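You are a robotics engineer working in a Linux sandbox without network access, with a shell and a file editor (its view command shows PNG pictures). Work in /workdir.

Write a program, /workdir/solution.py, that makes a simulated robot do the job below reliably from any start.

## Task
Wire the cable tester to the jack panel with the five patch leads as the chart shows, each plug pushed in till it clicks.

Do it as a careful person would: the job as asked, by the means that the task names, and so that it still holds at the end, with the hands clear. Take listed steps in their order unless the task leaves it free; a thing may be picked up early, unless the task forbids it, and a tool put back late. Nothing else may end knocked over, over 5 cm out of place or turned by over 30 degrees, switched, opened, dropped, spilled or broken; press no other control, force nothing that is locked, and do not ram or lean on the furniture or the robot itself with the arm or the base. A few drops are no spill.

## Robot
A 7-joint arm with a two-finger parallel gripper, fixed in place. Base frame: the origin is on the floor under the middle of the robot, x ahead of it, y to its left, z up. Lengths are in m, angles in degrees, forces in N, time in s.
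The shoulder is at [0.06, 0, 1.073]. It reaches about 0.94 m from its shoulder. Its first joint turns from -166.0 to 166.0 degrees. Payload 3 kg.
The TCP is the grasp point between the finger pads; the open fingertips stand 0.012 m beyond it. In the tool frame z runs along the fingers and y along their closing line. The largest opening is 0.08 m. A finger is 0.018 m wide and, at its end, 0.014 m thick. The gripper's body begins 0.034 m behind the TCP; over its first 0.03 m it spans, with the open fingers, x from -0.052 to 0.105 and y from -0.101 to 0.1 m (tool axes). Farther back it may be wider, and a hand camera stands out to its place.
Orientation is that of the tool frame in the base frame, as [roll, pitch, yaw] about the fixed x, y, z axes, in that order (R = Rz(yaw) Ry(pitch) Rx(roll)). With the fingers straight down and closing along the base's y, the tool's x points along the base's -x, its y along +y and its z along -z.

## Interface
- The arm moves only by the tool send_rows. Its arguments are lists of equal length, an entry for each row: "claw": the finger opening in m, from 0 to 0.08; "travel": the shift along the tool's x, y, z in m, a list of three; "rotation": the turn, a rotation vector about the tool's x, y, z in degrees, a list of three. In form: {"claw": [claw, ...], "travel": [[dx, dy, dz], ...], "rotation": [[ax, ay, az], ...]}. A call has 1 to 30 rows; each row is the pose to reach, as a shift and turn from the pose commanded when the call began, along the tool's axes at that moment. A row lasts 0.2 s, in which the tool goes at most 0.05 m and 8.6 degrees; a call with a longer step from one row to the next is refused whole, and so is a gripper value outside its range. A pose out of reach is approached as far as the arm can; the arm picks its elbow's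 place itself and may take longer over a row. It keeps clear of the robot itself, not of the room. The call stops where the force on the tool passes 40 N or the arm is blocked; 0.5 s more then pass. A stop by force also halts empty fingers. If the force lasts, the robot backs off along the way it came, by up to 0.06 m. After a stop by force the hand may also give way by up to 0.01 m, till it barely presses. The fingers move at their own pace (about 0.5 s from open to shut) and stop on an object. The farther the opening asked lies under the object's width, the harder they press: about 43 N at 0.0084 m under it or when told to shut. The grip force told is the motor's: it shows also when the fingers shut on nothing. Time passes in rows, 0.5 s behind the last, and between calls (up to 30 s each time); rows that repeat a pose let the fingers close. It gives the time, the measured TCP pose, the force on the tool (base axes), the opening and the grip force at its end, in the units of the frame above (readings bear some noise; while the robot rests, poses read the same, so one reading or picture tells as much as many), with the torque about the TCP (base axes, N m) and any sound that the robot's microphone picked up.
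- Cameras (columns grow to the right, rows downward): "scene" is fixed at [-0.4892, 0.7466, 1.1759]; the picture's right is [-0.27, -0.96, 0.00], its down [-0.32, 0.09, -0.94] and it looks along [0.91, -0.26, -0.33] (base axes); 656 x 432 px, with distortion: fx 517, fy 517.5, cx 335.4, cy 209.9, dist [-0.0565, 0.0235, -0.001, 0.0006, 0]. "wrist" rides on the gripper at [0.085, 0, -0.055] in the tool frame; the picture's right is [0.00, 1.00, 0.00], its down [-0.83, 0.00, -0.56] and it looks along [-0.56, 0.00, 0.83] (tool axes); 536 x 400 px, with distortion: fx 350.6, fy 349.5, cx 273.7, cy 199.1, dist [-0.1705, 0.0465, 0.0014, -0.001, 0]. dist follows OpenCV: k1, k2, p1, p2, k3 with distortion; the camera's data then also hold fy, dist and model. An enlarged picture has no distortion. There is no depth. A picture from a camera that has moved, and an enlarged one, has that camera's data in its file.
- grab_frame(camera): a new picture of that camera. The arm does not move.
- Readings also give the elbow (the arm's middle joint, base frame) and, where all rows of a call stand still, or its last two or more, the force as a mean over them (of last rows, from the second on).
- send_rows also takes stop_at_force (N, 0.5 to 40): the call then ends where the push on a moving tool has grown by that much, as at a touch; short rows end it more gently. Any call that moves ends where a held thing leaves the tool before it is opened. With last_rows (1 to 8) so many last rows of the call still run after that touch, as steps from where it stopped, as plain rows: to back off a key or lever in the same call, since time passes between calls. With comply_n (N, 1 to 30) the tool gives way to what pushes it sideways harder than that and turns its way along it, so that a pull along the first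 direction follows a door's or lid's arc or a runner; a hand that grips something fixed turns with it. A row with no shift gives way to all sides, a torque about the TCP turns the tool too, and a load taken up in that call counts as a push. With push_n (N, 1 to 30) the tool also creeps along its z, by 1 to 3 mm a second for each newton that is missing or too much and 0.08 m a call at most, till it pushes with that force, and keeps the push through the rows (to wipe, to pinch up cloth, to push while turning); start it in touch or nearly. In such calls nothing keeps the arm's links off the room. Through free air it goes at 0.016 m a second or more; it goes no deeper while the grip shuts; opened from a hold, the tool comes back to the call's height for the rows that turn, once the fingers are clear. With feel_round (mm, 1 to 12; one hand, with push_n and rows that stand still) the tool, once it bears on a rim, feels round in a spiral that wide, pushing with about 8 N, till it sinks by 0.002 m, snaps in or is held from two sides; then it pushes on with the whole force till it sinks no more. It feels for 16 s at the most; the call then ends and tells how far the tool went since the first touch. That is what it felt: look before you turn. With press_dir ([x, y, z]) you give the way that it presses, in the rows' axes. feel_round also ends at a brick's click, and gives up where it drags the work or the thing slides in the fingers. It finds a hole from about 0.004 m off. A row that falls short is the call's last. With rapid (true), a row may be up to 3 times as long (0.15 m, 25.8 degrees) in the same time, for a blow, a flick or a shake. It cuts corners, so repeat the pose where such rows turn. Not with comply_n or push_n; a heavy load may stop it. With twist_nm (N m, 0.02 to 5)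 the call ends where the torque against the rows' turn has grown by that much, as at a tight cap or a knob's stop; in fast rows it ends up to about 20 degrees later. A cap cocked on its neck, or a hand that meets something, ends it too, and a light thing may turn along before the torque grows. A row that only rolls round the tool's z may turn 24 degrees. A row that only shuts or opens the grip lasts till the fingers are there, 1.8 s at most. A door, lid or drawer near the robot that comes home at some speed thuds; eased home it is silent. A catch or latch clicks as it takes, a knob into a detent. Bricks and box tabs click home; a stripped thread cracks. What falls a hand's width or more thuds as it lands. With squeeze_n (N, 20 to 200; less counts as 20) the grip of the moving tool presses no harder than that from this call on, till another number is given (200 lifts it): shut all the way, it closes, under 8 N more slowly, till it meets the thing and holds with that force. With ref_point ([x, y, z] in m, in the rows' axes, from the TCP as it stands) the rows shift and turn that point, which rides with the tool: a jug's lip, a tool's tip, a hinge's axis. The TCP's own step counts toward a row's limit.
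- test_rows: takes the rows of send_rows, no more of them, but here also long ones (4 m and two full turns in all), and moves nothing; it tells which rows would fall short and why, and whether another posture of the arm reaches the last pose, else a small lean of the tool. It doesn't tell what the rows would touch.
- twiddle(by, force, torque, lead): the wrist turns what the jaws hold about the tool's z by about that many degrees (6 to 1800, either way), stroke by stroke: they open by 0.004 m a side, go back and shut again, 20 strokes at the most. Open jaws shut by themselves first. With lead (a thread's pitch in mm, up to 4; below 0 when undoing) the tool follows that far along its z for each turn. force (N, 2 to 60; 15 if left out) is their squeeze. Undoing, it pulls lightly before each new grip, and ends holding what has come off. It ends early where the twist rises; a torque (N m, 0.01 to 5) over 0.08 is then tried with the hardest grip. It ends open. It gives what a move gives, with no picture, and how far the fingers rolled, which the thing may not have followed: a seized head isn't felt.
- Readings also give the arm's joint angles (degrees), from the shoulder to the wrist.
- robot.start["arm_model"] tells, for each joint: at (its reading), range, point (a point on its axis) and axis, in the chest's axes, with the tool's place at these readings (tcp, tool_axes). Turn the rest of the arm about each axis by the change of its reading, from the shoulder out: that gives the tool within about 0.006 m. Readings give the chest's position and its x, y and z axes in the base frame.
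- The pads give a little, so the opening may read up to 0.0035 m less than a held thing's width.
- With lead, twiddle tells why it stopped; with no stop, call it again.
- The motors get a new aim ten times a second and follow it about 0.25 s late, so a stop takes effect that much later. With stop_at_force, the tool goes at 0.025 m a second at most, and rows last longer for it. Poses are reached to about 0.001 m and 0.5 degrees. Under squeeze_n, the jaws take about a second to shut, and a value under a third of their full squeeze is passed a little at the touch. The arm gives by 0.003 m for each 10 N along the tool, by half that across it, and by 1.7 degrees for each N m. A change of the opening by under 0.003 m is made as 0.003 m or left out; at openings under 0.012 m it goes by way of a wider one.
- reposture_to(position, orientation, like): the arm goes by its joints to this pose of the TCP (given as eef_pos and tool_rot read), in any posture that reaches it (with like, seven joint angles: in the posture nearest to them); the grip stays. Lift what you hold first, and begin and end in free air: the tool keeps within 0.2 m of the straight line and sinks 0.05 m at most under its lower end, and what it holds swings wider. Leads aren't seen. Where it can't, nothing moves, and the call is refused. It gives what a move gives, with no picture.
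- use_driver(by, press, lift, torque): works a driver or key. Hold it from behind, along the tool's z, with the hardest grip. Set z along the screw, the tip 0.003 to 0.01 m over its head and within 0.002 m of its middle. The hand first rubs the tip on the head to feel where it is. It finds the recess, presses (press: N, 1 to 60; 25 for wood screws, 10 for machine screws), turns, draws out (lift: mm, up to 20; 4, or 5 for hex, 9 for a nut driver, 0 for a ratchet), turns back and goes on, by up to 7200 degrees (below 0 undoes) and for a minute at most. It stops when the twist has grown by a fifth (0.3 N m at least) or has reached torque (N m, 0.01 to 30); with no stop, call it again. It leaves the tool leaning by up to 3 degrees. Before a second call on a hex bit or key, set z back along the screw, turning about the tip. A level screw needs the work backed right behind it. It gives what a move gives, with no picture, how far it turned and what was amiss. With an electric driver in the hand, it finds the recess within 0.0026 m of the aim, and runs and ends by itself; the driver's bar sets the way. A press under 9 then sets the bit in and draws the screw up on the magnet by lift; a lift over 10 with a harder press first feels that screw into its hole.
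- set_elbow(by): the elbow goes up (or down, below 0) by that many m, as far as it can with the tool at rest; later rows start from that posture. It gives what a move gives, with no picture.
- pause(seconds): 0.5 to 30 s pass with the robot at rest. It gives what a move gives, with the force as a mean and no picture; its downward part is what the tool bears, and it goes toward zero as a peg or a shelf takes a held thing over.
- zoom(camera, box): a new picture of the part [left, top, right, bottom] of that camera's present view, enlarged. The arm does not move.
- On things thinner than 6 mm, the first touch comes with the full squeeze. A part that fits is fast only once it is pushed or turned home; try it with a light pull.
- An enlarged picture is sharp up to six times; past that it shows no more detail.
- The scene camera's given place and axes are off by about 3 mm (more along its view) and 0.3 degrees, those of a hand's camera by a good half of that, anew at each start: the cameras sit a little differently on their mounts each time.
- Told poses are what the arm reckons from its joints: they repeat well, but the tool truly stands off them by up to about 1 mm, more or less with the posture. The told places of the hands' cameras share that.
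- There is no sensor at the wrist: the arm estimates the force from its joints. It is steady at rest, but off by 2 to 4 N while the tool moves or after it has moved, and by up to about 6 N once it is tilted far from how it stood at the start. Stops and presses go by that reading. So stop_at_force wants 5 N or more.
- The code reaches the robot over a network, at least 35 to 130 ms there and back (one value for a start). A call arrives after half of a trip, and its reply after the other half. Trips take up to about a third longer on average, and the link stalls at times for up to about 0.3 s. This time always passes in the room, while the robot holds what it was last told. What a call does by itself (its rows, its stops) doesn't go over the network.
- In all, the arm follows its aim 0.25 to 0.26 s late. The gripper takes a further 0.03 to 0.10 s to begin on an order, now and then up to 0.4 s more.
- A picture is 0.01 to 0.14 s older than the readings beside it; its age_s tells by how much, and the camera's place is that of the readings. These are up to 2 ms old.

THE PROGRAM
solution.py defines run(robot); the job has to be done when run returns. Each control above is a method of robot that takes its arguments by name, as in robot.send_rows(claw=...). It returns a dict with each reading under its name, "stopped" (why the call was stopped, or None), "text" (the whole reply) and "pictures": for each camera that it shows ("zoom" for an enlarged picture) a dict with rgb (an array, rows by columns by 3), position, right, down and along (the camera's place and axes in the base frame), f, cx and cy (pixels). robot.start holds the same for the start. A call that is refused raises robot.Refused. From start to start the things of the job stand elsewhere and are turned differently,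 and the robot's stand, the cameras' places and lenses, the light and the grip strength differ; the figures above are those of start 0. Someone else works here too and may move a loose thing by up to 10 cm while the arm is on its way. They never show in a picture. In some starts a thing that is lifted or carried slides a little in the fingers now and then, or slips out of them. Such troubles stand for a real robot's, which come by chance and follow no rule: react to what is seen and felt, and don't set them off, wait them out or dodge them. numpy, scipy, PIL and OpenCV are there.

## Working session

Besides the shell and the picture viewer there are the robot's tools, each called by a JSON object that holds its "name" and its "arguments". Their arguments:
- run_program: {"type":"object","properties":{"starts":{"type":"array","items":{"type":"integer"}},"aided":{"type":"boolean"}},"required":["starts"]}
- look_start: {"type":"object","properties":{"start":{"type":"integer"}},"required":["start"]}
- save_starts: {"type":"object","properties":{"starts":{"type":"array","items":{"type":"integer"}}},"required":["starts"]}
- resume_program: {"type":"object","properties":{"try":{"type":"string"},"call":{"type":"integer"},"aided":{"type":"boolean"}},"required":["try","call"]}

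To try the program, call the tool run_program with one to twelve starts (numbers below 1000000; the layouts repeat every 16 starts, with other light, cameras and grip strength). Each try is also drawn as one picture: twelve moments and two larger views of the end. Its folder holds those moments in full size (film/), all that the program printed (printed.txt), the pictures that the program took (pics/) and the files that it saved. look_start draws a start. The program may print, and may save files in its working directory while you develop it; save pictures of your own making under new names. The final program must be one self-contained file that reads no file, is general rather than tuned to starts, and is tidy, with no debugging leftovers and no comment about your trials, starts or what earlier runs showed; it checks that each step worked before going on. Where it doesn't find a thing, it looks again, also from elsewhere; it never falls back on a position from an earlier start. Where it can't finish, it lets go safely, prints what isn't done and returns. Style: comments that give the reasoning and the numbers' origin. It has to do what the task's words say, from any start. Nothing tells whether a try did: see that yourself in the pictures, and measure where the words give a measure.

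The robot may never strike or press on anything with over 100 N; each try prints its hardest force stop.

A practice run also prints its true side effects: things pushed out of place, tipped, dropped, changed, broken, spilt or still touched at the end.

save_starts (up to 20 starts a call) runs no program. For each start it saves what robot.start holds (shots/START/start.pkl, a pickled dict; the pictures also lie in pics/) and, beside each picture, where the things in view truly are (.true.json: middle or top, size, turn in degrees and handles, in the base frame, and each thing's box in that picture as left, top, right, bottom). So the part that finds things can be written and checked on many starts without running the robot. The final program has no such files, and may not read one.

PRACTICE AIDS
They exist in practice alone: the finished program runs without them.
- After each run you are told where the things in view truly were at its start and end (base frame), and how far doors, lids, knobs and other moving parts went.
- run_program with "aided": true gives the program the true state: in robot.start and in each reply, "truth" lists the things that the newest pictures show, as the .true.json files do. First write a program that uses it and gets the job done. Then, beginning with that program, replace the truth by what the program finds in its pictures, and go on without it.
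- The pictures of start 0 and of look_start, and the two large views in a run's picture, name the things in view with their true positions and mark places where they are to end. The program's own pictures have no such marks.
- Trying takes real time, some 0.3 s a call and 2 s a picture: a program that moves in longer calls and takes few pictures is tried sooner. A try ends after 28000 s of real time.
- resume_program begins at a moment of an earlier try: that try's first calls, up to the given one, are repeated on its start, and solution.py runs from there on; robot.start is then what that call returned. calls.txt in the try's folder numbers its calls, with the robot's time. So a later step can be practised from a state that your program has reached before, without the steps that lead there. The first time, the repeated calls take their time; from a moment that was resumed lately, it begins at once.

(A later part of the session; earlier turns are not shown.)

View /workdir/runs/078_start603/film.png

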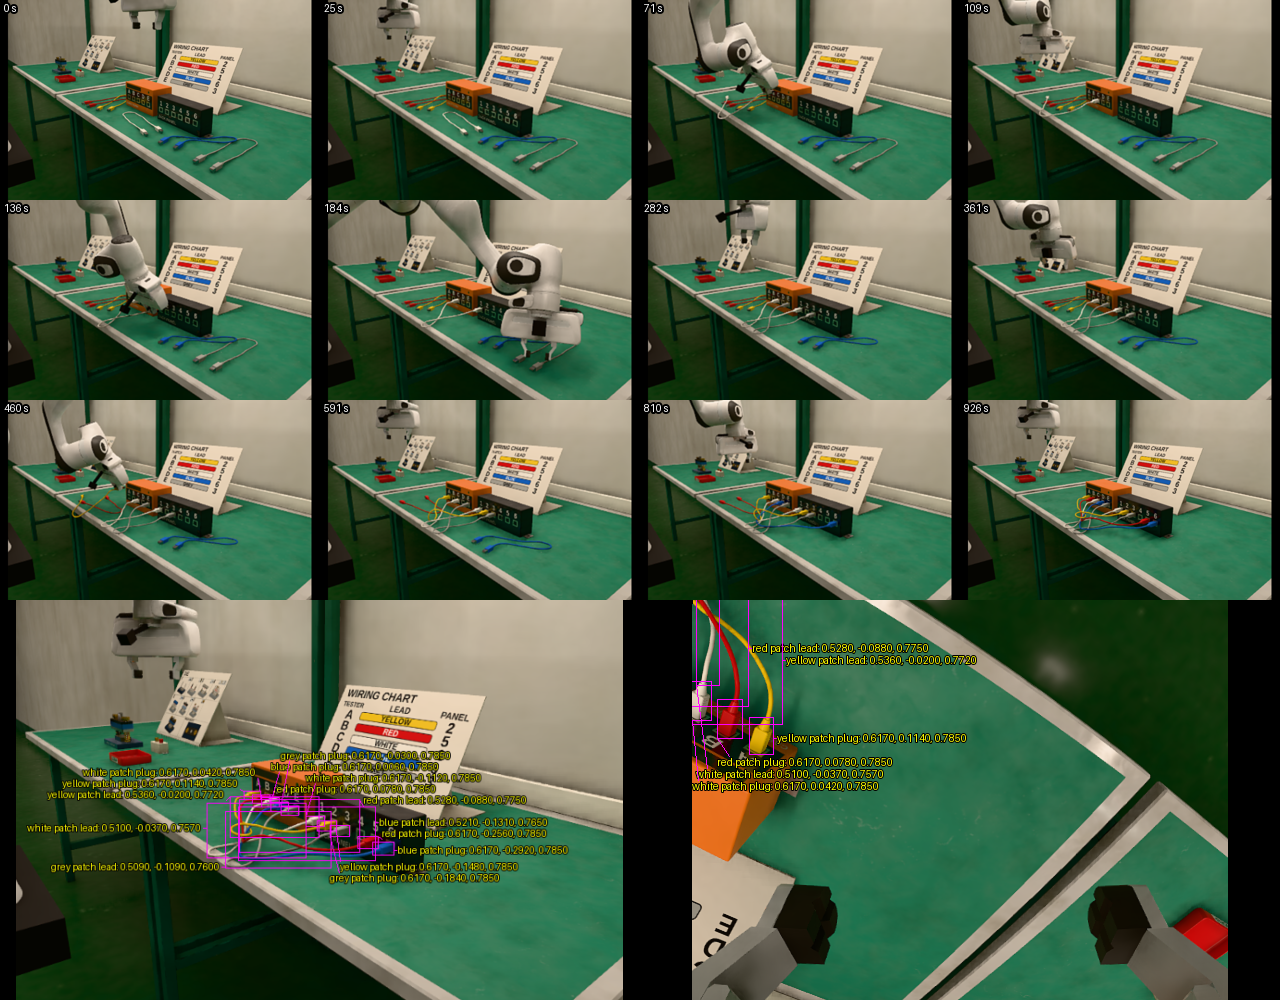

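{"name": "run_program", "arguments": {"starts": [612,613,614,615,48016,77777,123458,250003,314155,500005,654321,900007]}}

```text
start 612: the program ran to its end; ended at 1042 s after 411 calls; force stops 0; side effects: none; picture: runs/079_start612/film.png
truly, at the start (base frame, m): red patch lead middle [0.297, 0.478, 0.743]; red patch plug middle [0.188, 0.401, 0.746], turned 114.0 degrees; red patch plug middle [0.166, 0.452, 0.746], turned 114.0 degrees; yellow patch lead middle [0.31, 0.413, 0.745]; yellow patch plug middle [0.292, 0.279, 0.747], turned 155.0 degrees; yellow patch plug middle [0.241, 0.303, 0.746], turned 155.0 degrees; white patch lead middle [0.342, 0.307, 0.743]; white patch plug middle [0.436, 0.212, 0.746], turned -147.0 degrees; white patch plug middle [0.389, 0.182, 0.746], turned -147.0 degrees; blue patch lead middle [0.758, 0.095, 0.744]; blue patch plug middle [0.712, -0.028, 0.746], turned 145.0 degrees; blue patch plug middle [0.663, 0.0, 0.746], turned 147.0 degrees; grey patch lead middle [0.801, 0.003, 0.744]; grey patch plug middle [0.813, -0.132, 0.746], turned 174.0 degrees; grey patch plug middle [0.758, -0.12, 0.746], turned 173.0 degrees
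truly, at the end (base frame, m): red patch lead middle [0.44, 0.172, 0.776]; red patch plug middle [0.618, 0.114, 0.785], turned -45.0 degrees; red patch plug middle [0.382, 0.35, 0.785], turned -44.0 degrees; yellow patch lead middle [0.374, 0.203, 0.764]; yellow patch plug middle [0.356, 0.375, 0.785], turned -44.0 degrees; yellow patch plug middle [0.541, 0.191, 0.785], turned -46.0 degrees; white patch lead middle [0.382, 0.196, 0.758]; white patch plug middle [0.516, 0.216, 0.785], turned -45.0 degrees; white patch plug middle [0.407, 0.324, 0.785], turned -44.0 degrees; blue patch lead middle [0.687, 0.064, 0.762]; blue patch plug middle [0.632, -0.056, 0.748], turned 65.0 degrees; blue patch plug middle [0.613, -0.038, 0.747], turned 163.0 degrees; grey patch lead middle [0.428, 0.131, 0.759]; grey patch plug middle [0.458, 0.274, 0.785], turned -45.0 degrees; grey patch plug middle [0.567, 0.165, 0.785], turned -45.0 degrees
Trying again, as the white plug is not where it was.
Trying again, as no lead is in sight that could be taken.
Trying again, as the blue plug cannot be gripped where it lies.
Trying again, as no lead is in sight that could be taken.
Trying again, as no lead is in sight that could be taken.
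Giving up, as no lead is in sight that could be taken.
Not done: the blue lead is not in the tester.
Not done: the blue lead is not in the panel.

start 613: the program ran to its end; ended at 780 s after 341 calls; force stops 0; side effects: none; picture: runs/079_start613/film.png
truly, at the start (base frame, m): red patch lead middle [0.387, 0.663, 0.743]; red patch plug middle [0.267, 0.606, 0.746], turned 103.0 degrees; red patch plug middle [0.254, 0.661, 0.746], turned 103.0 degrees; yellow patch lead middle [0.377, 0.498, 0.743]; yellow patch plug middle [0.266, 0.423, 0.746], turned 110.0 degrees; yellow patch plug middle [0.247, 0.475, 0.746], turned 110.0 degrees; white patch lead middle [0.399, 0.178, 0.743]; white patch plug middle [0.524, 0.133, 0.746], turned -122.0 degrees; white patch plug middle [0.495, 0.085, 0.746], turned -122.0 degrees; blue patch lead middle [0.823, 0.113, 0.743]; blue patch plug middle [0.76, -0.004, 0.746], turned 140.0 degrees; blue patch plug middle [0.717, 0.032, 0.746], turned 139.0 degrees; grey patch lead middle [0.743, -0.032, 0.743]; grey patch plug middle [0.656, -0.062, 0.746], turned 141.0 degrees; grey patch plug middle [0.613, -0.026, 0.746], turned 141.0 degrees; wiring chart middle [0.655, 0.52, 0.873], turned -47.0 degrees
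truly, at the end (base frame, m): red patch lead middle [0.439, 0.174, 0.773]; red patch plug middle [0.618, 0.114, 0.785], turned -45.0 degrees; red patch plug middle [0.382, 0.35, 0.785], turned -44.0 degrees; yellow patch lead middle [0.372, 0.203, 0.765]; yellow patch plug middle [0.356, 0.375, 0.785], turned -44.0 degrees; yellow patch plug middle [0.541, 0.19, 0.785], turned -45.0 degrees; white patch lead middle [0.374, 0.186, 0.757]; white patch plug middle [0.407, 0.325, 0.785], turned -45.0 degrees; white patch plug middle [0.516, 0.216, 0.785], turned -46.0 degrees; blue patch lead middle [0.465, 0.122, 0.763]; blue patch plug middle [0.433, 0.299, 0.785], turned -45.0 degrees; blue patch plug middle [0.643, 0.089, 0.785], turned -46.0 degrees; grey patch lead middle [0.41, 0.171, 0.759]; grey patch plug middle [0.458, 0.274, 0.785], turned -44.0 degrees; grey patch plug middle [0.567, 0.165, 0.785], turned -45.0 degrees
All five leads are wired as the chart shows.

start 614: the program ran to its end; ended at 741 s after 338 calls; force stops 0; side effects: none; picture: runs/079_start614/film.png
truly, at the start (base frame, m): red patch lead middle [0.187, 0.615, 0.743]; red patch plug middle [0.163, 0.484, 0.746], turned 158.0 degrees; red patch plug middle [0.112, 0.505, 0.746], turned 158.0 degrees; yellow patch lead middle [0.366, 0.491, 0.743]; yellow patch plug middle [0.275, 0.39, 0.746], turned 120.0 degrees; yellow patch plug middle [0.247, 0.439, 0.746], turned 120.0 degrees; white patch lead middle [0.397, 0.303, 0.743]; white patch plug middle [0.5, 0.216, 0.746], turned -145.0 degrees; white patch plug middle [0.454, 0.184, 0.746], turned -145.0 degrees; blue patch lead middle [0.745, 0.041, 0.744]; blue patch plug middle [0.622, -0.01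, 0.746], turned 101.0 degrees; blue patch plug middle [0.612, 0.045, 0.746], turned 100.0 degrees; grey patch lead middle [0.837, 0.022, 0.744]; grey patch plug middle [0.842, -0.112, 0.746], turned 170.0 degrees; grey patch plug middle [0.787, -0.102, 0.747], turned 170.0 degrees
truly, at the end (base frame, m): red patch lead middle [0.438, 0.172, 0.774]; red patch plug middle [0.618, 0.114, 0.785], turned -45.0 degrees; red patch plug middle [0.382, 0.35, 0.785], turned -44.0 degrees; yellow patch lead middle [0.374, 0.203, 0.764]; yellow patch plug middle [0.356, 0.376, 0.785], turned -45.0 degrees; yellow patch plug middle [0.541, 0.191, 0.785], turned -46.0 degrees; white patch lead middle [0.379, 0.18, 0.758]; white patch plug middle [0.407, 0.324, 0.785], turned -44.0 degrees; white patch plug middle [0.516, 0.216, 0.785], turned -45.0 degrees; blue patch lead middle [0.464, 0.123, 0.764]; blue patch plug middle [0.433, 0.299, 0.785], turned -45.0 degrees; blue patch plug middle [0.643, 0.089, 0.785], turned -46.0 degrees; grey patch lead middle [0.429, 0.132, 0.757]; grey patch plug middle [0.458, 0.273, 0.785], turned -44.0 degrees; grey patch plug middle [0.567, 0.165, 0.785], turned -45.0 degrees
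All five leads are wired as the chart shows.

start 615: the program ran to its end; ended at 788 s after 360 calls; force stops 0; side effects: none; picture: runs/079_start615/film.png
truly, at the start (base frame, m): red patch lead middle [0.204, 0.548, 0.743]; red patch plug middle [0.166, 0.42, 0.746], turned 152.0 degrees; red patch plug middle [0.117, 0.446, 0.746], turned 152.0 degrees; yellow patch lead middle [0.364, 0.516, 0.743]; yellow patch plug middle [0.261, 0.431, 0.746], turned 117.0 degrees; yellow patch plug middle [0.236, 0.481, 0.746], turned 117.0 degrees; white patch lead middle [0.498, 0.179, 0.743]; white patch plug middle [0.569, 0.062, 0.746], turned -170.0 degrees; white patch plug middle [0.514, 0.052, 0.746], turned -170.0 degrees; blue patch lead middle [0.762, 0.02, 0.746]; blue patch plug middle [0.662, -0.076, 0.747], turned 123.0 degrees; blue patch plug middle [0.639, -0.017, 0.747], turned 122.0 degrees; grey patch lead middle [0.759, -0.011, 0.743]; grey patch plug middle [0.769, -0.143, 0.746], turned 170.0 degrees; grey patch plug middle [0.713, -0.137, 0.746], turned 173.0 degrees; wiring chart middle [0.662, 0.546, 0.873], turned -44.0 degrees
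truly, at the end (base frame, m): red patch lead middle [0.434, 0.168, 0.764]; red patch plug middle [0.382, 0.35, 0.785], turned -44.0 degrees; red patch plug middle [0.617, 0.114, 0.785], turned -47.0 degrees; yellow patch lead middle [0.371, 0.205, 0.764]; yellow patch plug middle [0.356, 0.376, 0.785], turned -45.0 degrees; yellow patch plug middle [0.541, 0.191, 0.785], turned -45.0 degrees; white patch lead middle [0.386, 0.176, 0.756]; white patch plug middle [0.407, 0.325, 0.785], turned -44.0 degrees; white patch plug middle [0.516, 0.216, 0.785], turned -46.0 degrees; blue patch lead middle [0.464, 0.122, 0.767]; blue patch plug middle [0.433, 0.299, 0.785], turned -45.0 degrees; blue patch plug middle [0.643, 0.089, 0.785], turned -45.0 degrees; grey patch lead middle [0.426, 0.132, 0.759]; grey patch plug middle [0.458, 0.274, 0.785], turned -45.0 degrees; grey patch plug middle [0.567, 0.165, 0.785], turned -46.0 degrees
All five leads are wired as the chart shows.

start 48016: the program ran to its end; ended at 784 s after 364 calls; force stops 0; side effects: none; picture: runs/079_start48016/film.png
truly, at the start (base frame, m): red patch lead middle [0.281, 0.787, 0.743]; red patch plug middle [0.161, 0.729, 0.746], turned 104.0 degrees; red patch plug middle [0.148, 0.784, 0.746], turned 104.0 degrees; yellow patch lead middle [0.3, 0.542, 0.796]; yellow patch plug middle [0.228, 0.47, 0.747], turned 127.0 degrees; yellow patch plug middle [0.195, 0.514, 0.747], turned 127.0 degrees; white patch lead middle [0.272, 0.456, 0.743]; white patch plug middle [0.353, 0.428, 0.746], turned -118.0 degrees; white patch plug middle [0.327, 0.378, 0.746], turned -118.0 degrees; blue patch lead middle [0.58, 0.277, 0.744]; blue patch plug middle [0.523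, 0.228, 0.746], turned 172.0 degrees; blue patch plug middle [0.468, 0.235, 0.746], turned 172.0 degrees; grey patch lead middle [0.681, 0.231, 0.743]; grey patch plug middle [0.635, 0.121, 0.746], turned 165.0 degrees; grey patch plug middle [0.581, 0.136, 0.746], turned 165.0 degrees
truly, at the end (base frame, m): red patch lead middle [0.368, 0.38, 0.773]; red patch plug middle [0.547, 0.326, 0.785], turned -46.0 degrees; red patch plug middle [0.311, 0.562, 0.785], turned -45.0 degrees; yellow patch lead middle [0.302, 0.42, 0.755]; yellow patch plug middle [0.286, 0.587, 0.785], turned -43.0 degrees; yellow patch plug middle [0.47, 0.403, 0.785], turned -46.0 degrees; white patch lead middle [0.317, 0.421, 0.759]; white patch plug middle [0.336, 0.537, 0.785], turned -44.0 degrees; white patch plug middle [0.445, 0.428, 0.785], turned -46.0 degrees; blue patch lead middle [0.415, 0.349, 0.782]; blue patch plug middle [0.572, 0.301, 0.785], turned -45.0 degrees; blue patch plug middle [0.362, 0.512, 0.785], turned -44.0 degrees; grey patch lead middle [0.364, 0.356, 0.76]; grey patch plug middle [0.496, 0.377, 0.785], turned -45.0 degrees; grey patch plug middle [0.387, 0.486, 0.785], turned -45.0 degrees
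All five leads are wired as the chart shows.

start 77777: the program ran to its end; ended at 831 s after 364 calls; force stops 0; side effects: none; picture: runs/079_start77777/film.png
truly, at the start (base frame, m): red patch lead middle [0.203, 0.663, 0.743]; red patch plug middle [0.15, 0.541, 0.746], turned 145.0 degrees; red patch plug middle [0.104, 0.573, 0.746], turned 145.0 degrees; yellow patch lead middle [0.352, 0.525, 0.766]; yellow patch plug middle [0.263, 0.517, 0.746], turned 122.0 degrees; yellow patch plug middle [0.233, 0.564, 0.746], turned 122.0 degrees; white patch lead middle [0.355, 0.359, 0.743]; white patch plug middle [0.476, 0.304, 0.746], turned -126.0 degrees; white patch plug middle [0.443, 0.259, 0.746], turned -126.0 degrees; blue patch lead middle [0.639, 0.265, 0.743]; blue patch plug middle [0.587, 0.151, 0.746], turned 156.0 degrees; blue patch plug middle [0.536, 0.174, 0.746], turned 156.0 degrees; grey patch lead middle [0.817, 0.199, 0.743]; grey patch plug middle [0.755, 0.081, 0.746], turned 140.0 degrees; grey patch plug middle [0.712, 0.117, 0.746], turned 140.0 degrees
truly, at the end (base frame, m): red patch lead middle [0.364, 0.381, 0.764]; red patch plug middle [0.311, 0.562, 0.785], turned -45.0 degrees; red patch plug middle [0.547, 0.326, 0.785], turned -46.0 degrees; yellow patch lead middle [0.346, 0.469, 0.758]; yellow patch plug middle [0.47, 0.403, 0.785], turned -45.0 degrees; yellow patch plug middle [0.285, 0.588, 0.785], turned 135.0 degrees; white patch lead middle [0.313, 0.407, 0.757]; white patch plug middle [0.444, 0.428, 0.785], turned -47.0 degrees; white patch plug middle [0.336, 0.537, 0.785], turned -44.0 degrees; blue patch lead middle [0.392, 0.339, 0.763]; blue patch plug middle [0.362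, 0.512, 0.785], turned -45.0 degrees; blue patch plug middle [0.572, 0.301, 0.785], turned -46.0 degrees; grey patch lead middle [0.355, 0.344, 0.76]; grey patch plug middle [0.387, 0.486, 0.785], turned -45.0 degrees; grey patch plug middle [0.496, 0.377, 0.785], turned -45.0 degrees
All five leads are wired as the chart shows.

start 123458: the program ran to its end; ended at 766 s after 336 calls; force stops 0; side effects: none; picture: runs/079_start123458/film.png
truly, at the start (base frame, m): red patch lead middle [0.719, 0.385, 0.743]; red patch plug middle [0.608, 0.311, 0.746], turned 112.0 degrees; red patch plug middle [0.587, 0.363, 0.746], turned 112.0 degrees; yellow patch lead middle [0.552, 0.184, 0.743]; yellow patch plug middle [0.469, 0.076, 0.746], turned 112.0 degrees; yellow patch plug middle [0.448, 0.128, 0.746], turned 112.0 degrees; white patch lead middle [0.395, -0.022, 0.743]; white patch plug middle [0.452, -0.143, 0.746], turned -167.0 degrees; white patch plug middle [0.398, -0.156, 0.746], turned -167.0 degrees; blue patch lead middle [0.594, -0.386, 0.743]; blue patch plug middle [0.461, -0.383, 0.746], turned 77.0 degrees; blue patch plug middle [0.474, -0.329, 0.746], turned 77.0 degrees; grey patch lead middle [0.537, -0.493, 0.743]; grey patch plug middle [0.411, -0.537, 0.746], turned 97.0 degrees; grey patch plug middle [0.405, -0.481, 0.746], turned 97.0 degrees; wiring chart middle [0.813, -0.087, 0.873], turned -100.0 degrees
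truly, at the end (base frame, m): red patch lead middle [0.426, -0.087, 0.776]; red patch plug middle [0.517, -0.256, 0.785], turned -91.0 degrees; red patch plug middle [0.517, 0.078, 0.785], turned -89.0 degrees; yellow patch lead middle [0.426, -0.048, 0.769]; yellow patch plug middle [0.517, 0.114, 0.785], turned -89.0 degrees; yellow patch plug middle [0.517, -0.148, 0.785], turned -91.0 degrees; white patch lead middle [0.396, -0.035, 0.757]; white patch plug middle [0.517, 0.042, 0.785], turned -89.0 degrees; white patch plug middle [0.517, -0.112, 0.785], turned -90.0 degrees; blue patch lead middle [0.414, -0.142, 0.766]; blue patch plug middle [0.517, 0.006, 0.785], turned -89.0 degrees; blue patch plug middle [0.517, -0.291, 0.785], turned -92.0 degrees; grey patch lead middle [0.395, -0.105, 0.759]; grey patch plug middle [0.517, -0.03, 0.785], turned -90.0 degrees; grey patch plug middle [0.517, -0.184, 0.785], turned -90.0 degrees
All five leads are wired as the chart shows.

start 250003: the program ran to its end; ended at 780 s after 345 calls; force stops 0; side effects: none; picture: runs/079_start250003/film.png
truly, at the start (base frame, m): red patch lead middle [0.245, 0.556, 0.743]; red patch plug middle [0.186, 0.438, 0.746], turned 144.0 degrees; red patch plug middle [0.141, 0.47, 0.746], turned 139.0 degrees; yellow patch lead middle [0.343, 0.578, 0.744]; yellow patch plug middle [0.344, 0.442, 0.746], turned 172.0 degrees; yellow patch plug middle [0.294, 0.459, 0.746], turned 171.0 degrees; white patch lead middle [0.416, 0.141, 0.743]; white patch plug middle [0.547, 0.111, 0.746], turned -115.0 degrees; white patch plug middle [0.523, 0.06, 0.746], turned -115.0 degrees; blue patch lead middle [0.774, 0.028, 0.743]; blue patch plug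 middle [0.67, -0.052, 0.746], turned 119.0 degrees; blue patch plug middle [0.643, -0.003, 0.746], turned 119.0 degrees; grey patch lead middle [0.824, -0.061, 0.743]; grey patch plug middle [0.722, -0.147, 0.746], turned 118.0 degrees; grey patch plug middle [0.696, -0.097, 0.746], turned 118.0 degrees
truly, at the end (base frame, m): red patch lead middle [0.473, 0.137, 0.774]; red patch plug middle [0.653, 0.079, 0.785], turned -46.0 degrees; red patch plug middle [0.417, 0.315, 0.785], turned -44.0 degrees; yellow patch lead middle [0.408, 0.169, 0.763]; yellow patch plug middle [0.392, 0.34, 0.785], turned -44.0 degrees; yellow patch plug middle [0.577, 0.155, 0.785], turned -45.0 degrees; white patch lead middle [0.412, 0.147, 0.758]; white patch plug middle [0.442, 0.289, 0.785], turned -45.0 degrees; white patch plug middle [0.551, 0.181, 0.785], turned -45.0 degrees; blue patch lead middle [0.5, 0.087, 0.765]; blue patch plug middle [0.468, 0.264, 0.785], turned -44.0 degrees; blue patch plug middle [0.678, 0.053, 0.785], turned -45.0 degrees; grey patch lead middle [0.463, 0.096, 0.757]; grey patch plug middle [0.493, 0.238, 0.785], turned -43.0 degrees; grey patch plug middle [0.602, 0.13, 0.785], turned -46.0 degrees
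All five leads are wired as the chart shows.

start 314155: the program ran to its end; ended at 791 s after 345 calls; force stops 0; side effects: none; picture: runs/079_start314155/film.png
truly, at the start (base frame, m): red patch lead middle [0.624, 0.246, 0.744]; red patch plug middle [0.493, 0.214, 0.747], turned 95.0 degrees; red patch plug middle [0.495, 0.269, 0.746], turned 92.0 degrees; yellow patch lead middle [0.63, 0.208, 0.745]; yellow patch plug middle [0.539, 0.118, 0.746], turned 119.0 degrees; yellow patch plug middle [0.504, 0.155, 0.746], turned 124.0 degrees; white patch lead middle [0.558, -0.052, 0.743]; white patch plug middle [0.56, -0.186, 0.746], turned 169.0 degrees; white patch plug middle [0.505, -0.175, 0.746], turned 169.0 degrees; blue patch lead middle [0.632, -0.338, 0.744]; blue patch plug middle [0.532, -0.322, 0.746], turned 104.0 degrees; blue patch plug middle [0.518, -0.267, 0.746], turned 104.0 degrees; grey patch lead middle [0.653, -0.438, 0.743]; grey patch plug middle [0.525, -0.473, 0.746], turned 94.0 degrees; grey patch plug middle [0.522, -0.418, 0.746], turned 94.0 degrees
truly, at the end (base frame, m): red patch lead middle [0.529, -0.087, 0.771]; red patch plug middle [0.617, 0.078, 0.785], turned -90.0 degrees; red patch plug middle [0.617, -0.256, 0.785], turned 90.0 degrees; yellow patch lead middle [0.507, -0.019, 0.764]; yellow patch plug middle [0.617, 0.114, 0.785], turned -90.0 degrees; yellow patch plug middle [0.617, -0.148, 0.785], turned -91.0 degrees; white patch lead middle [0.509, -0.031, 0.758]; white patch plug middle [0.617, -0.112, 0.785], turned -91.0 degrees; white patch plug middle [0.617, 0.042, 0.785], turned -89.0 degrees; blue patch lead middle [0.521, -0.133, 0.767]; blue patch plug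 middle [0.617, 0.006, 0.785], turned -89.0 degrees; blue patch plug middle [0.617, -0.292, 0.785], turned -91.0 degrees; grey patch lead middle [0.51, -0.11, 0.759]; grey patch plug middle [0.617, -0.184, 0.785], turned -90.0 degrees; grey patch plug middle [0.617, -0.03, 0.785], turned -90.0 degrees
All five leads are wired as the chart shows.

start 500005: the program ran to its end; ended at 874 s after 394 calls; force stops 0; side effects: none; picture: runs/079_start500005/film.png
truly, at the start (base frame, m): red patch lead middle [0.387, 0.663, 0.743]; red patch plug middle [0.267, 0.606, 0.746], turned 103.0 degrees; red patch plug middle [0.254, 0.661, 0.746], turned 103.0 degrees; yellow patch lead middle [0.377, 0.498, 0.743]; yellow patch plug middle [0.266, 0.423, 0.746], turned 110.0 degrees; yellow patch plug middle [0.247, 0.475, 0.746], turned 110.0 degrees; white patch lead middle [0.399, 0.178, 0.743]; white patch plug middle [0.524, 0.133, 0.746], turned -122.0 degrees; white patch plug middle [0.495, 0.085, 0.746], turned -122.0 degrees; blue patch lead middle [0.823, 0.113, 0.743]; blue patch plug middle [0.76, -0.004, 0.746], turned 140.0 degrees; blue patch plug middle [0.717, 0.032, 0.746], turned 139.0 degrees; grey patch lead middle [0.743, -0.032, 0.743]; grey patch plug middle [0.656, -0.062, 0.746], turned 141.0 degrees; grey patch plug middle [0.613, -0.026, 0.746], turned 141.0 degrees
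truly, at the end (base frame, m): red patch lead middle [0.439, 0.173, 0.773]; red patch plug middle [0.617, 0.114, 0.784], turned -45.0 degrees; red patch plug middle [0.382, 0.35, 0.785], turned -45.0 degrees; yellow patch lead middle [0.373, 0.204, 0.764]; yellow patch plug middle [0.356, 0.375, 0.785], turned -44.0 degrees; yellow patch plug middle [0.541, 0.191, 0.785], turned -45.0 degrees; white patch lead middle [0.385, 0.194, 0.757]; white patch plug middle [0.516, 0.216, 0.785], turned -45.0 degrees; white patch plug middle [0.407, 0.325, 0.785], turned -44.0 degrees; blue patch lead middle [0.465, 0.122, 0.762]; blue patch plug middle [0.433, 0.299, 0.785], turned -45.0 degrees; blue patch plug middle [0.643, 0.089, 0.785], turned -46.0 degrees; grey patch lead middle [0.41, 0.17, 0.759]; grey patch plug middle [0.458, 0.274, 0.785], turned -44.0 degrees; grey patch plug middle [0.567, 0.165, 0.785], turned -45.0 degrees
Trying again, as the white plug slipped out of the fingers.
Trying again, as the blue plug slipped out of the fingers.
All five leads are wired as the chart shows.

start 654321: the program ran to its end; ended at 740 s after 341 calls; force stops 0; side effects: none; picture: runs/079_start654321/film.png
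truly, at the start (base frame, m): red patch lead middle [0.203, 0.663, 0.743]; red patch plug middle [0.15, 0.541, 0.746], turned 145.0 degrees; red patch plug middle [0.104, 0.573, 0.746], turned 145.0 degrees; yellow patch lead middle [0.352, 0.525, 0.766]; yellow patch plug middle [0.263, 0.517, 0.746], turned 122.0 degrees; yellow patch plug middle [0.233, 0.564, 0.746], turned 122.0 degrees; white patch lead middle [0.355, 0.359, 0.743]; white patch plug middle [0.476, 0.304, 0.746], turned -126.0 degrees; white patch plug middle [0.443, 0.259, 0.746], turned -126.0 degrees; blue patch lead middle [0.639, 0.265, 0.743]; blue patch plug middle [0.587, 0.151, 0.746], turned 156.0 degrees; blue patch plug middle [0.536, 0.174, 0.746], turned 156.0 degrees; grey patch lead middle [0.817, 0.199, 0.743]; grey patch plug middle [0.755, 0.081, 0.746], turned 140.0 degrees; grey patch plug middle [0.712, 0.117, 0.746], turned 140.0 degrees
truly, at the end (base frame, m): red patch lead middle [0.367, 0.384, 0.779]; red patch plug middle [0.547, 0.326, 0.785], turned -45.0 degrees; red patch plug middle [0.311, 0.562, 0.785], turned -45.0 degrees; yellow patch lead middle [0.343, 0.449, 0.762]; yellow patch plug middle [0.471, 0.403, 0.785], turned -45.0 degrees; yellow patch plug middle [0.285, 0.588, 0.785], turned 135.0 degrees; white patch lead middle [0.306, 0.395, 0.758]; white patch plug middle [0.336, 0.537, 0.785], turned -45.0 degrees; white patch plug middle [0.445, 0.428, 0.785], turned -45.0 degrees; blue patch lead middle [0.392, 0.339, 0.763]; blue patch plug middle [0.362, 0.512, 0.785], turned -45.0 degrees; blue patch plug middle [0.572, 0.301, 0.785], turned -46.0 degrees; grey patch lead middle [0.355, 0.344, 0.761]; grey patch plug middle [0.387, 0.486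, 0.785], turned -45.0 degrees; grey patch plug middle [0.496, 0.377, 0.785], turned -45.0 degrees
All five leads are wired as the chart shows.

start 900007: the program ran to its end; ended at 727 s after 335 calls; force stops 0; side effects: none; picture: runs/079_start900007/film.png
truly, at the start (base frame, m): red patch lead middle [0.204, 0.548, 0.743]; red patch plug middle [0.166, 0.42, 0.746], turned 152.0 degrees; red patch plug middle [0.117, 0.446, 0.746], turned 152.0 degrees; yellow patch lead middle [0.364, 0.516, 0.743]; yellow patch plug middle [0.261, 0.431, 0.746], turned 117.0 degrees; yellow patch plug middle [0.236, 0.481, 0.746], turned 117.0 degrees; white patch lead middle [0.498, 0.179, 0.743]; white patch plug middle [0.569, 0.062, 0.746], turned -170.0 degrees; white patch plug middle [0.514, 0.052, 0.746], turned -170.0 degrees; blue patch lead middle [0.762, 0.02, 0.746]; blue patch plug middle [0.662, -0.076, 0.747], turned 123.0 degrees; blue patch plug middle [0.639, -0.017, 0.747], turned 122.0 degrees; grey patch lead middle [0.759, -0.011, 0.743]; grey patch plug middle [0.769, -0.143, 0.746], turned 170.0 degrees; grey patch plug middle [0.713, -0.137, 0.746], turned 173.0 degrees; wiring chart middle [0.662, 0.546, 0.873], turned -44.0 degrees
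truly, at the end (base frame, m): red patch lead middle [0.434, 0.168, 0.765]; red patch plug middle [0.382, 0.35, 0.785], turned -44.0 degrees; red patch plug middle [0.617, 0.114, 0.785], turned -47.0 degrees; yellow patch lead middle [0.371, 0.206, 0.763]; yellow patch plug middle [0.356, 0.376, 0.785], turned -45.0 degrees; yellow patch plug middle [0.541, 0.191, 0.785], turned -45.0 degrees; white patch lead middle [0.385, 0.177, 0.756]; white patch plug middle [0.407, 0.325, 0.785], turned -45.0 degrees; white patch plug middle [0.516, 0.216, 0.785], turned -46.0 degrees; blue patch lead middle [0.465, 0.122, 0.766]; blue patch plug middle [0.432, 0.299, 0.785], turned -45.0 degrees; blue patch plug middle [0.643, 0.089, 0.785], turned -45.0 degrees; grey patch lead middle [0.424, 0.134, 0.76]; grey patch plug middle [0.458, 0.274, 0.785], turned -44.0 degrees; grey patch plug middle [0.567, 0.165, 0.785], turned -45.0 degrees
All five leads are wired as the chart shows.
```

```bash
cd /workdir; ls runs/079_start612/pics | grep png | tr '\n' ' '; echo; wc -l runs/079_start612/calls.txt; grep -n "grab_frame" runs/079_start612/calls.txt | cut -c1-80 | tr '\n' ';' | cut -c1-3000; cat dev/show.py
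```

```text
000_scene.png 000_wrist.png 002_wrist.png 003_wrist.png 006_wrist.png 008_wrist.png 012_wrist.png 017_wrist.png 020_wrist.png 023_wrist.png 026_wrist.png 030_wrist.png 049_wrist.png 051_wrist.png 054_wrist.png 058_wrist.png 087_wrist.png 089_wrist.png 092_wrist.png 095_wrist.png 097_wrist.png 101_wrist.png 105_wrist.png 107_wrist.png 111_wrist.png 114_wrist.png 117_wrist.png 120_wrist.png 123_wrist.png 144_wrist.png 146_wrist.png 149_wrist.png 152_wrist.png 155_wrist.png 158_wrist.png 161_wrist.png 183_wrist.png 185_wrist.png 188_wrist.png 193_wrist.png 212_wrist.png 214_wrist.png 217_wrist.png 223_wrist.png 247_wrist.png 249_wrist.png 253_wrist.png 256_wrist.png 272_wrist.png 274_wrist.png 277_wrist.png 280_wrist.png 303_wrist.png 305_wrist.png 308_wrist.png 311_wrist.png 327_wrist.png 329_wrist.png 332_wrist.png 337_wrist.png 350_wrist.png 352_wrist.png 355_wrist.png 361_wrist.png 382_wrist.png 384_wrist.png 387_wrist.png 391_wrist.png 411_wrist.png 413_wrist.png 416_wrist.png 420_wrist.png 422_wrist.png 425_wrist.png 429_wrist.png 433_wrist.png 435_wrist.png 438_wrist.png 442_wrist.png 444_wrist.png 447_wrist.png 451_wrist.png 453_wrist.png 457_wrist.png 
411 runs/079_start612/calls.txt
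2:2 2.6 s grab_frame;3:3 2.8 s grab_frame;5:5 5.6 s grab_frame;7:7 8.9 s grab_frame;10:10 12.7 s grab_frame;14:14 17.4 s grab_frame;17:17 21.3 s grab_frame;19:19 24.0 s grab_frame;22:22 28.5 s grab_frame;25:25 46.7 s grab_frame;40:40 68.6 s grab_frame;42:42 71.3 s grab_frame;44:44 73.9 s grab_frame;47:47 92.4 s grab_frame;69:69 147.5 s grab_frame;71:71 150.2 s grab_frame;74:74 154.6 s grab_frame;76:76 168.4 s grab_frame;78:78 171.1 s grab_frame;81:81 196.9 s grab_frame;85:85 201.9 s grab_frame;87:87 204.6 s grab_frame;90:90 209.2 s grab_frame;92:92 222.3 s grab_frame;95:95 226.5 s grab_frame;97:97 248.8 s grab_frame;100:100 255.4 s grab_frame;118:118 326.7 s grab_frame;120:120 329.4 s grab_frame;123:123 333.7 s grab_frame;125:125 346.9 s grab_frame;128:128 351.2 s grab_frame;130:130 372.7 s grab_frame;133:133 379.3 s grab_frame;152:152 454.1 s grab_frame;154:154 456.7 s grab_frame;157:157 461.2 s grab_frame;161:161 480.7 s grab_frame;179:179 513.9 s grab_frame;181:181 516.5 s grab_frame;184:184 520.9 s grab_frame;189:189 540.3 s grab_frame;212:212 590.5 s grab_frame;214:214 593.5 s grab_frame;217:217 597.7 s grab_frame;220:220 612.1 s grab_frame;235:235 642.0 s grab_frame;237:237 644.8 s grab_frame;240:240 649.2 s grab_frame;243:243 665.0 s grab_frame;264:264 718.0 s grab_frame;266:266 720.6 s grab_frame;269:269 725.2 s grab_frame;272:272 736.8 s grab_frame;287:287 767.6 s grab_frame;289:289 770.4 s grab_frame;292:292 774.9 s grab_frame;296:296 792.9 s grab_frame;309:309 813.5 s grab_frame;311:311 816.1 s grab_frame;314:314 820.8 s grab_frame;319:319 840.7 s grab_frame;339:339 890.7 s grab_frame;341:341 893.5 s grab_frame;344:344 898.1 s grab_frame;348:348 914.1 s grab_frame;367:367 950.9 s grab_frame;369:369 953.5 s grab_frame;372:372 958.1 s grab_frame;376:376 972.1 s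 grab_frame;378:378 974.8 s grab_frame;381:381 979.5 s grab_frame;384:384 990.7 s grab_frame;388:388 995.2 s grab_frame;390:390 998.0 s grab_frame;393:393 1002.6 s grab_frame;397:397 1015.1 s grab_frame;399:399 1018.0 s grab_frame;402:402 1022.5 s grab_frame;406:406 1035.0 s grab_frame;408:408 1037.6 s grab_frame;411:411 1042.2 s grab_frame;
# show.py cols run:n[:c] ...   (c = centre crop x2)
import sys,pickle,glob,cv2,numpy as np
cols=int(sys.argv[1]);ims=[]
for a in sys.argv[2:]:
    run,n,*c=a.split(':');run=run.replace('/','_start')
    im=pickle.load(open(glob.glob(f'/workdir/runs/{run}/{int(n):03d}_L.pkl')[0],'rb'))['rgb'].copy()
    if c: im=cv2.resize(im[100:300,140:408],(536,400),interpolation=cv2.INTER_CUBIC)
    cv2.putText(im,a,(5,20),0,.7,(255,0,255),2);ims.append(im)
while len(ims)%cols: ims.append(ims[0]*0)
cv2.imwrite('/workdir/pics/t.png',np.vstack([np.hstack(ims[i:i+cols]) for i in range(0,len(ims),cols)])[...,::-1])
```

View /workdir/runs/079_start612/film.png

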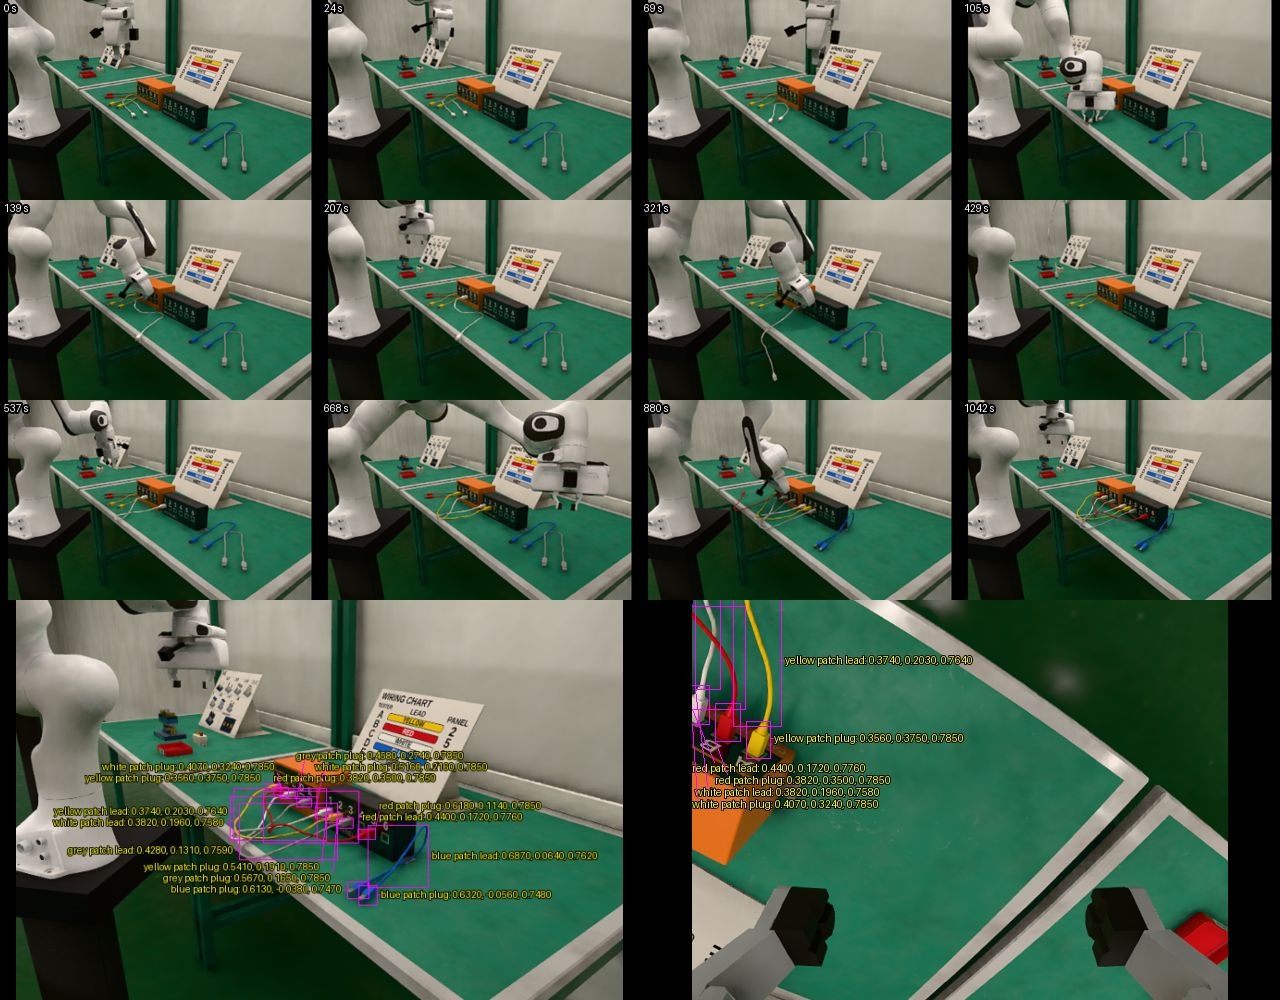

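```bash
cd /workdir; python - <<'E'
import cv2,numpy as np
ims=[]
for n in (303,311,332,420,429,451):
    im=cv2.imread(f'runs/079_start612/pics/{n:03d}_wrist.png');cv2.putText(im,str(n),(5,20),0,.7,(255,0,255),2);ims.append(im)
cv2.imwrite('pics/t.png',np.vstack([np.hstack(ims[:3]),np.hstack(ims[3:])]))
E
cat runs/079_start612/pics/429_wrist.json; sed -n '243,266p;372,390p' runs/079_start612/calls.txt | cut -c1-150
```

```text
{"position": [0.5749, 0.0223, 0.9431], "right": [0.8047, 0.5937, -0.002], "down": [0.5336, -0.7218, 0.4408], "along": [0.2603, -0.3557, -0.8976], "f": 350.6, "cx": 273.7, "cy": 199.1, "fy": 349.5, "dist": [-0.1705, 0.0465, 0.0014, -0.001, 0], "model": "radial", "age_s": 0.048}243 665.0 s grab_frame
244 666.2 s send_rows
245 668.1 s send_rows
246 669.3 s reposture_to
247 669.4 s test_rows
248 671.4 s send_rows
249 673.7 s send_rows
250 675.1 s send_rows
251 680.8 s send_rows
252 686.6 s send_rows
253 688.8 s send_rows
254 690.7 s reposture_to
255 693.2 s pause
256 699.4 s send_rows
257 700.5 s send_rows
258 701.3 s send_rows
259 706.0 s send_rows
260 707.2 s send_rows
261 709.7 s send_rows
262 711.9 s send_rows
263 717.9 s reposture_to
264 718.0 s grab_frame
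265 720.5 s send_rows
266 720.6 s grab_frame
372 958.1 s grab_frame
373 970.4 s send_rows
374 971.3 s send_rows
375 972.1 s send_rows
376 972.1 s grab_frame
377 974.7 s send_rows
378 974.8 s grab_frame
379 977.6 s send_rows
380 979.5 s reposture_to
381 979.5 s grab_frame
382 989.5 s send_rows
383 990.7 s send_rows
384 990.7 s grab_frame
385 992.3 s send_rows
386 993.2 s send_rows
387 995.2 s send_rows
388 995.2 s grab_frame
389 998.0 s send_rows
390 998.0 s grab_frame
```

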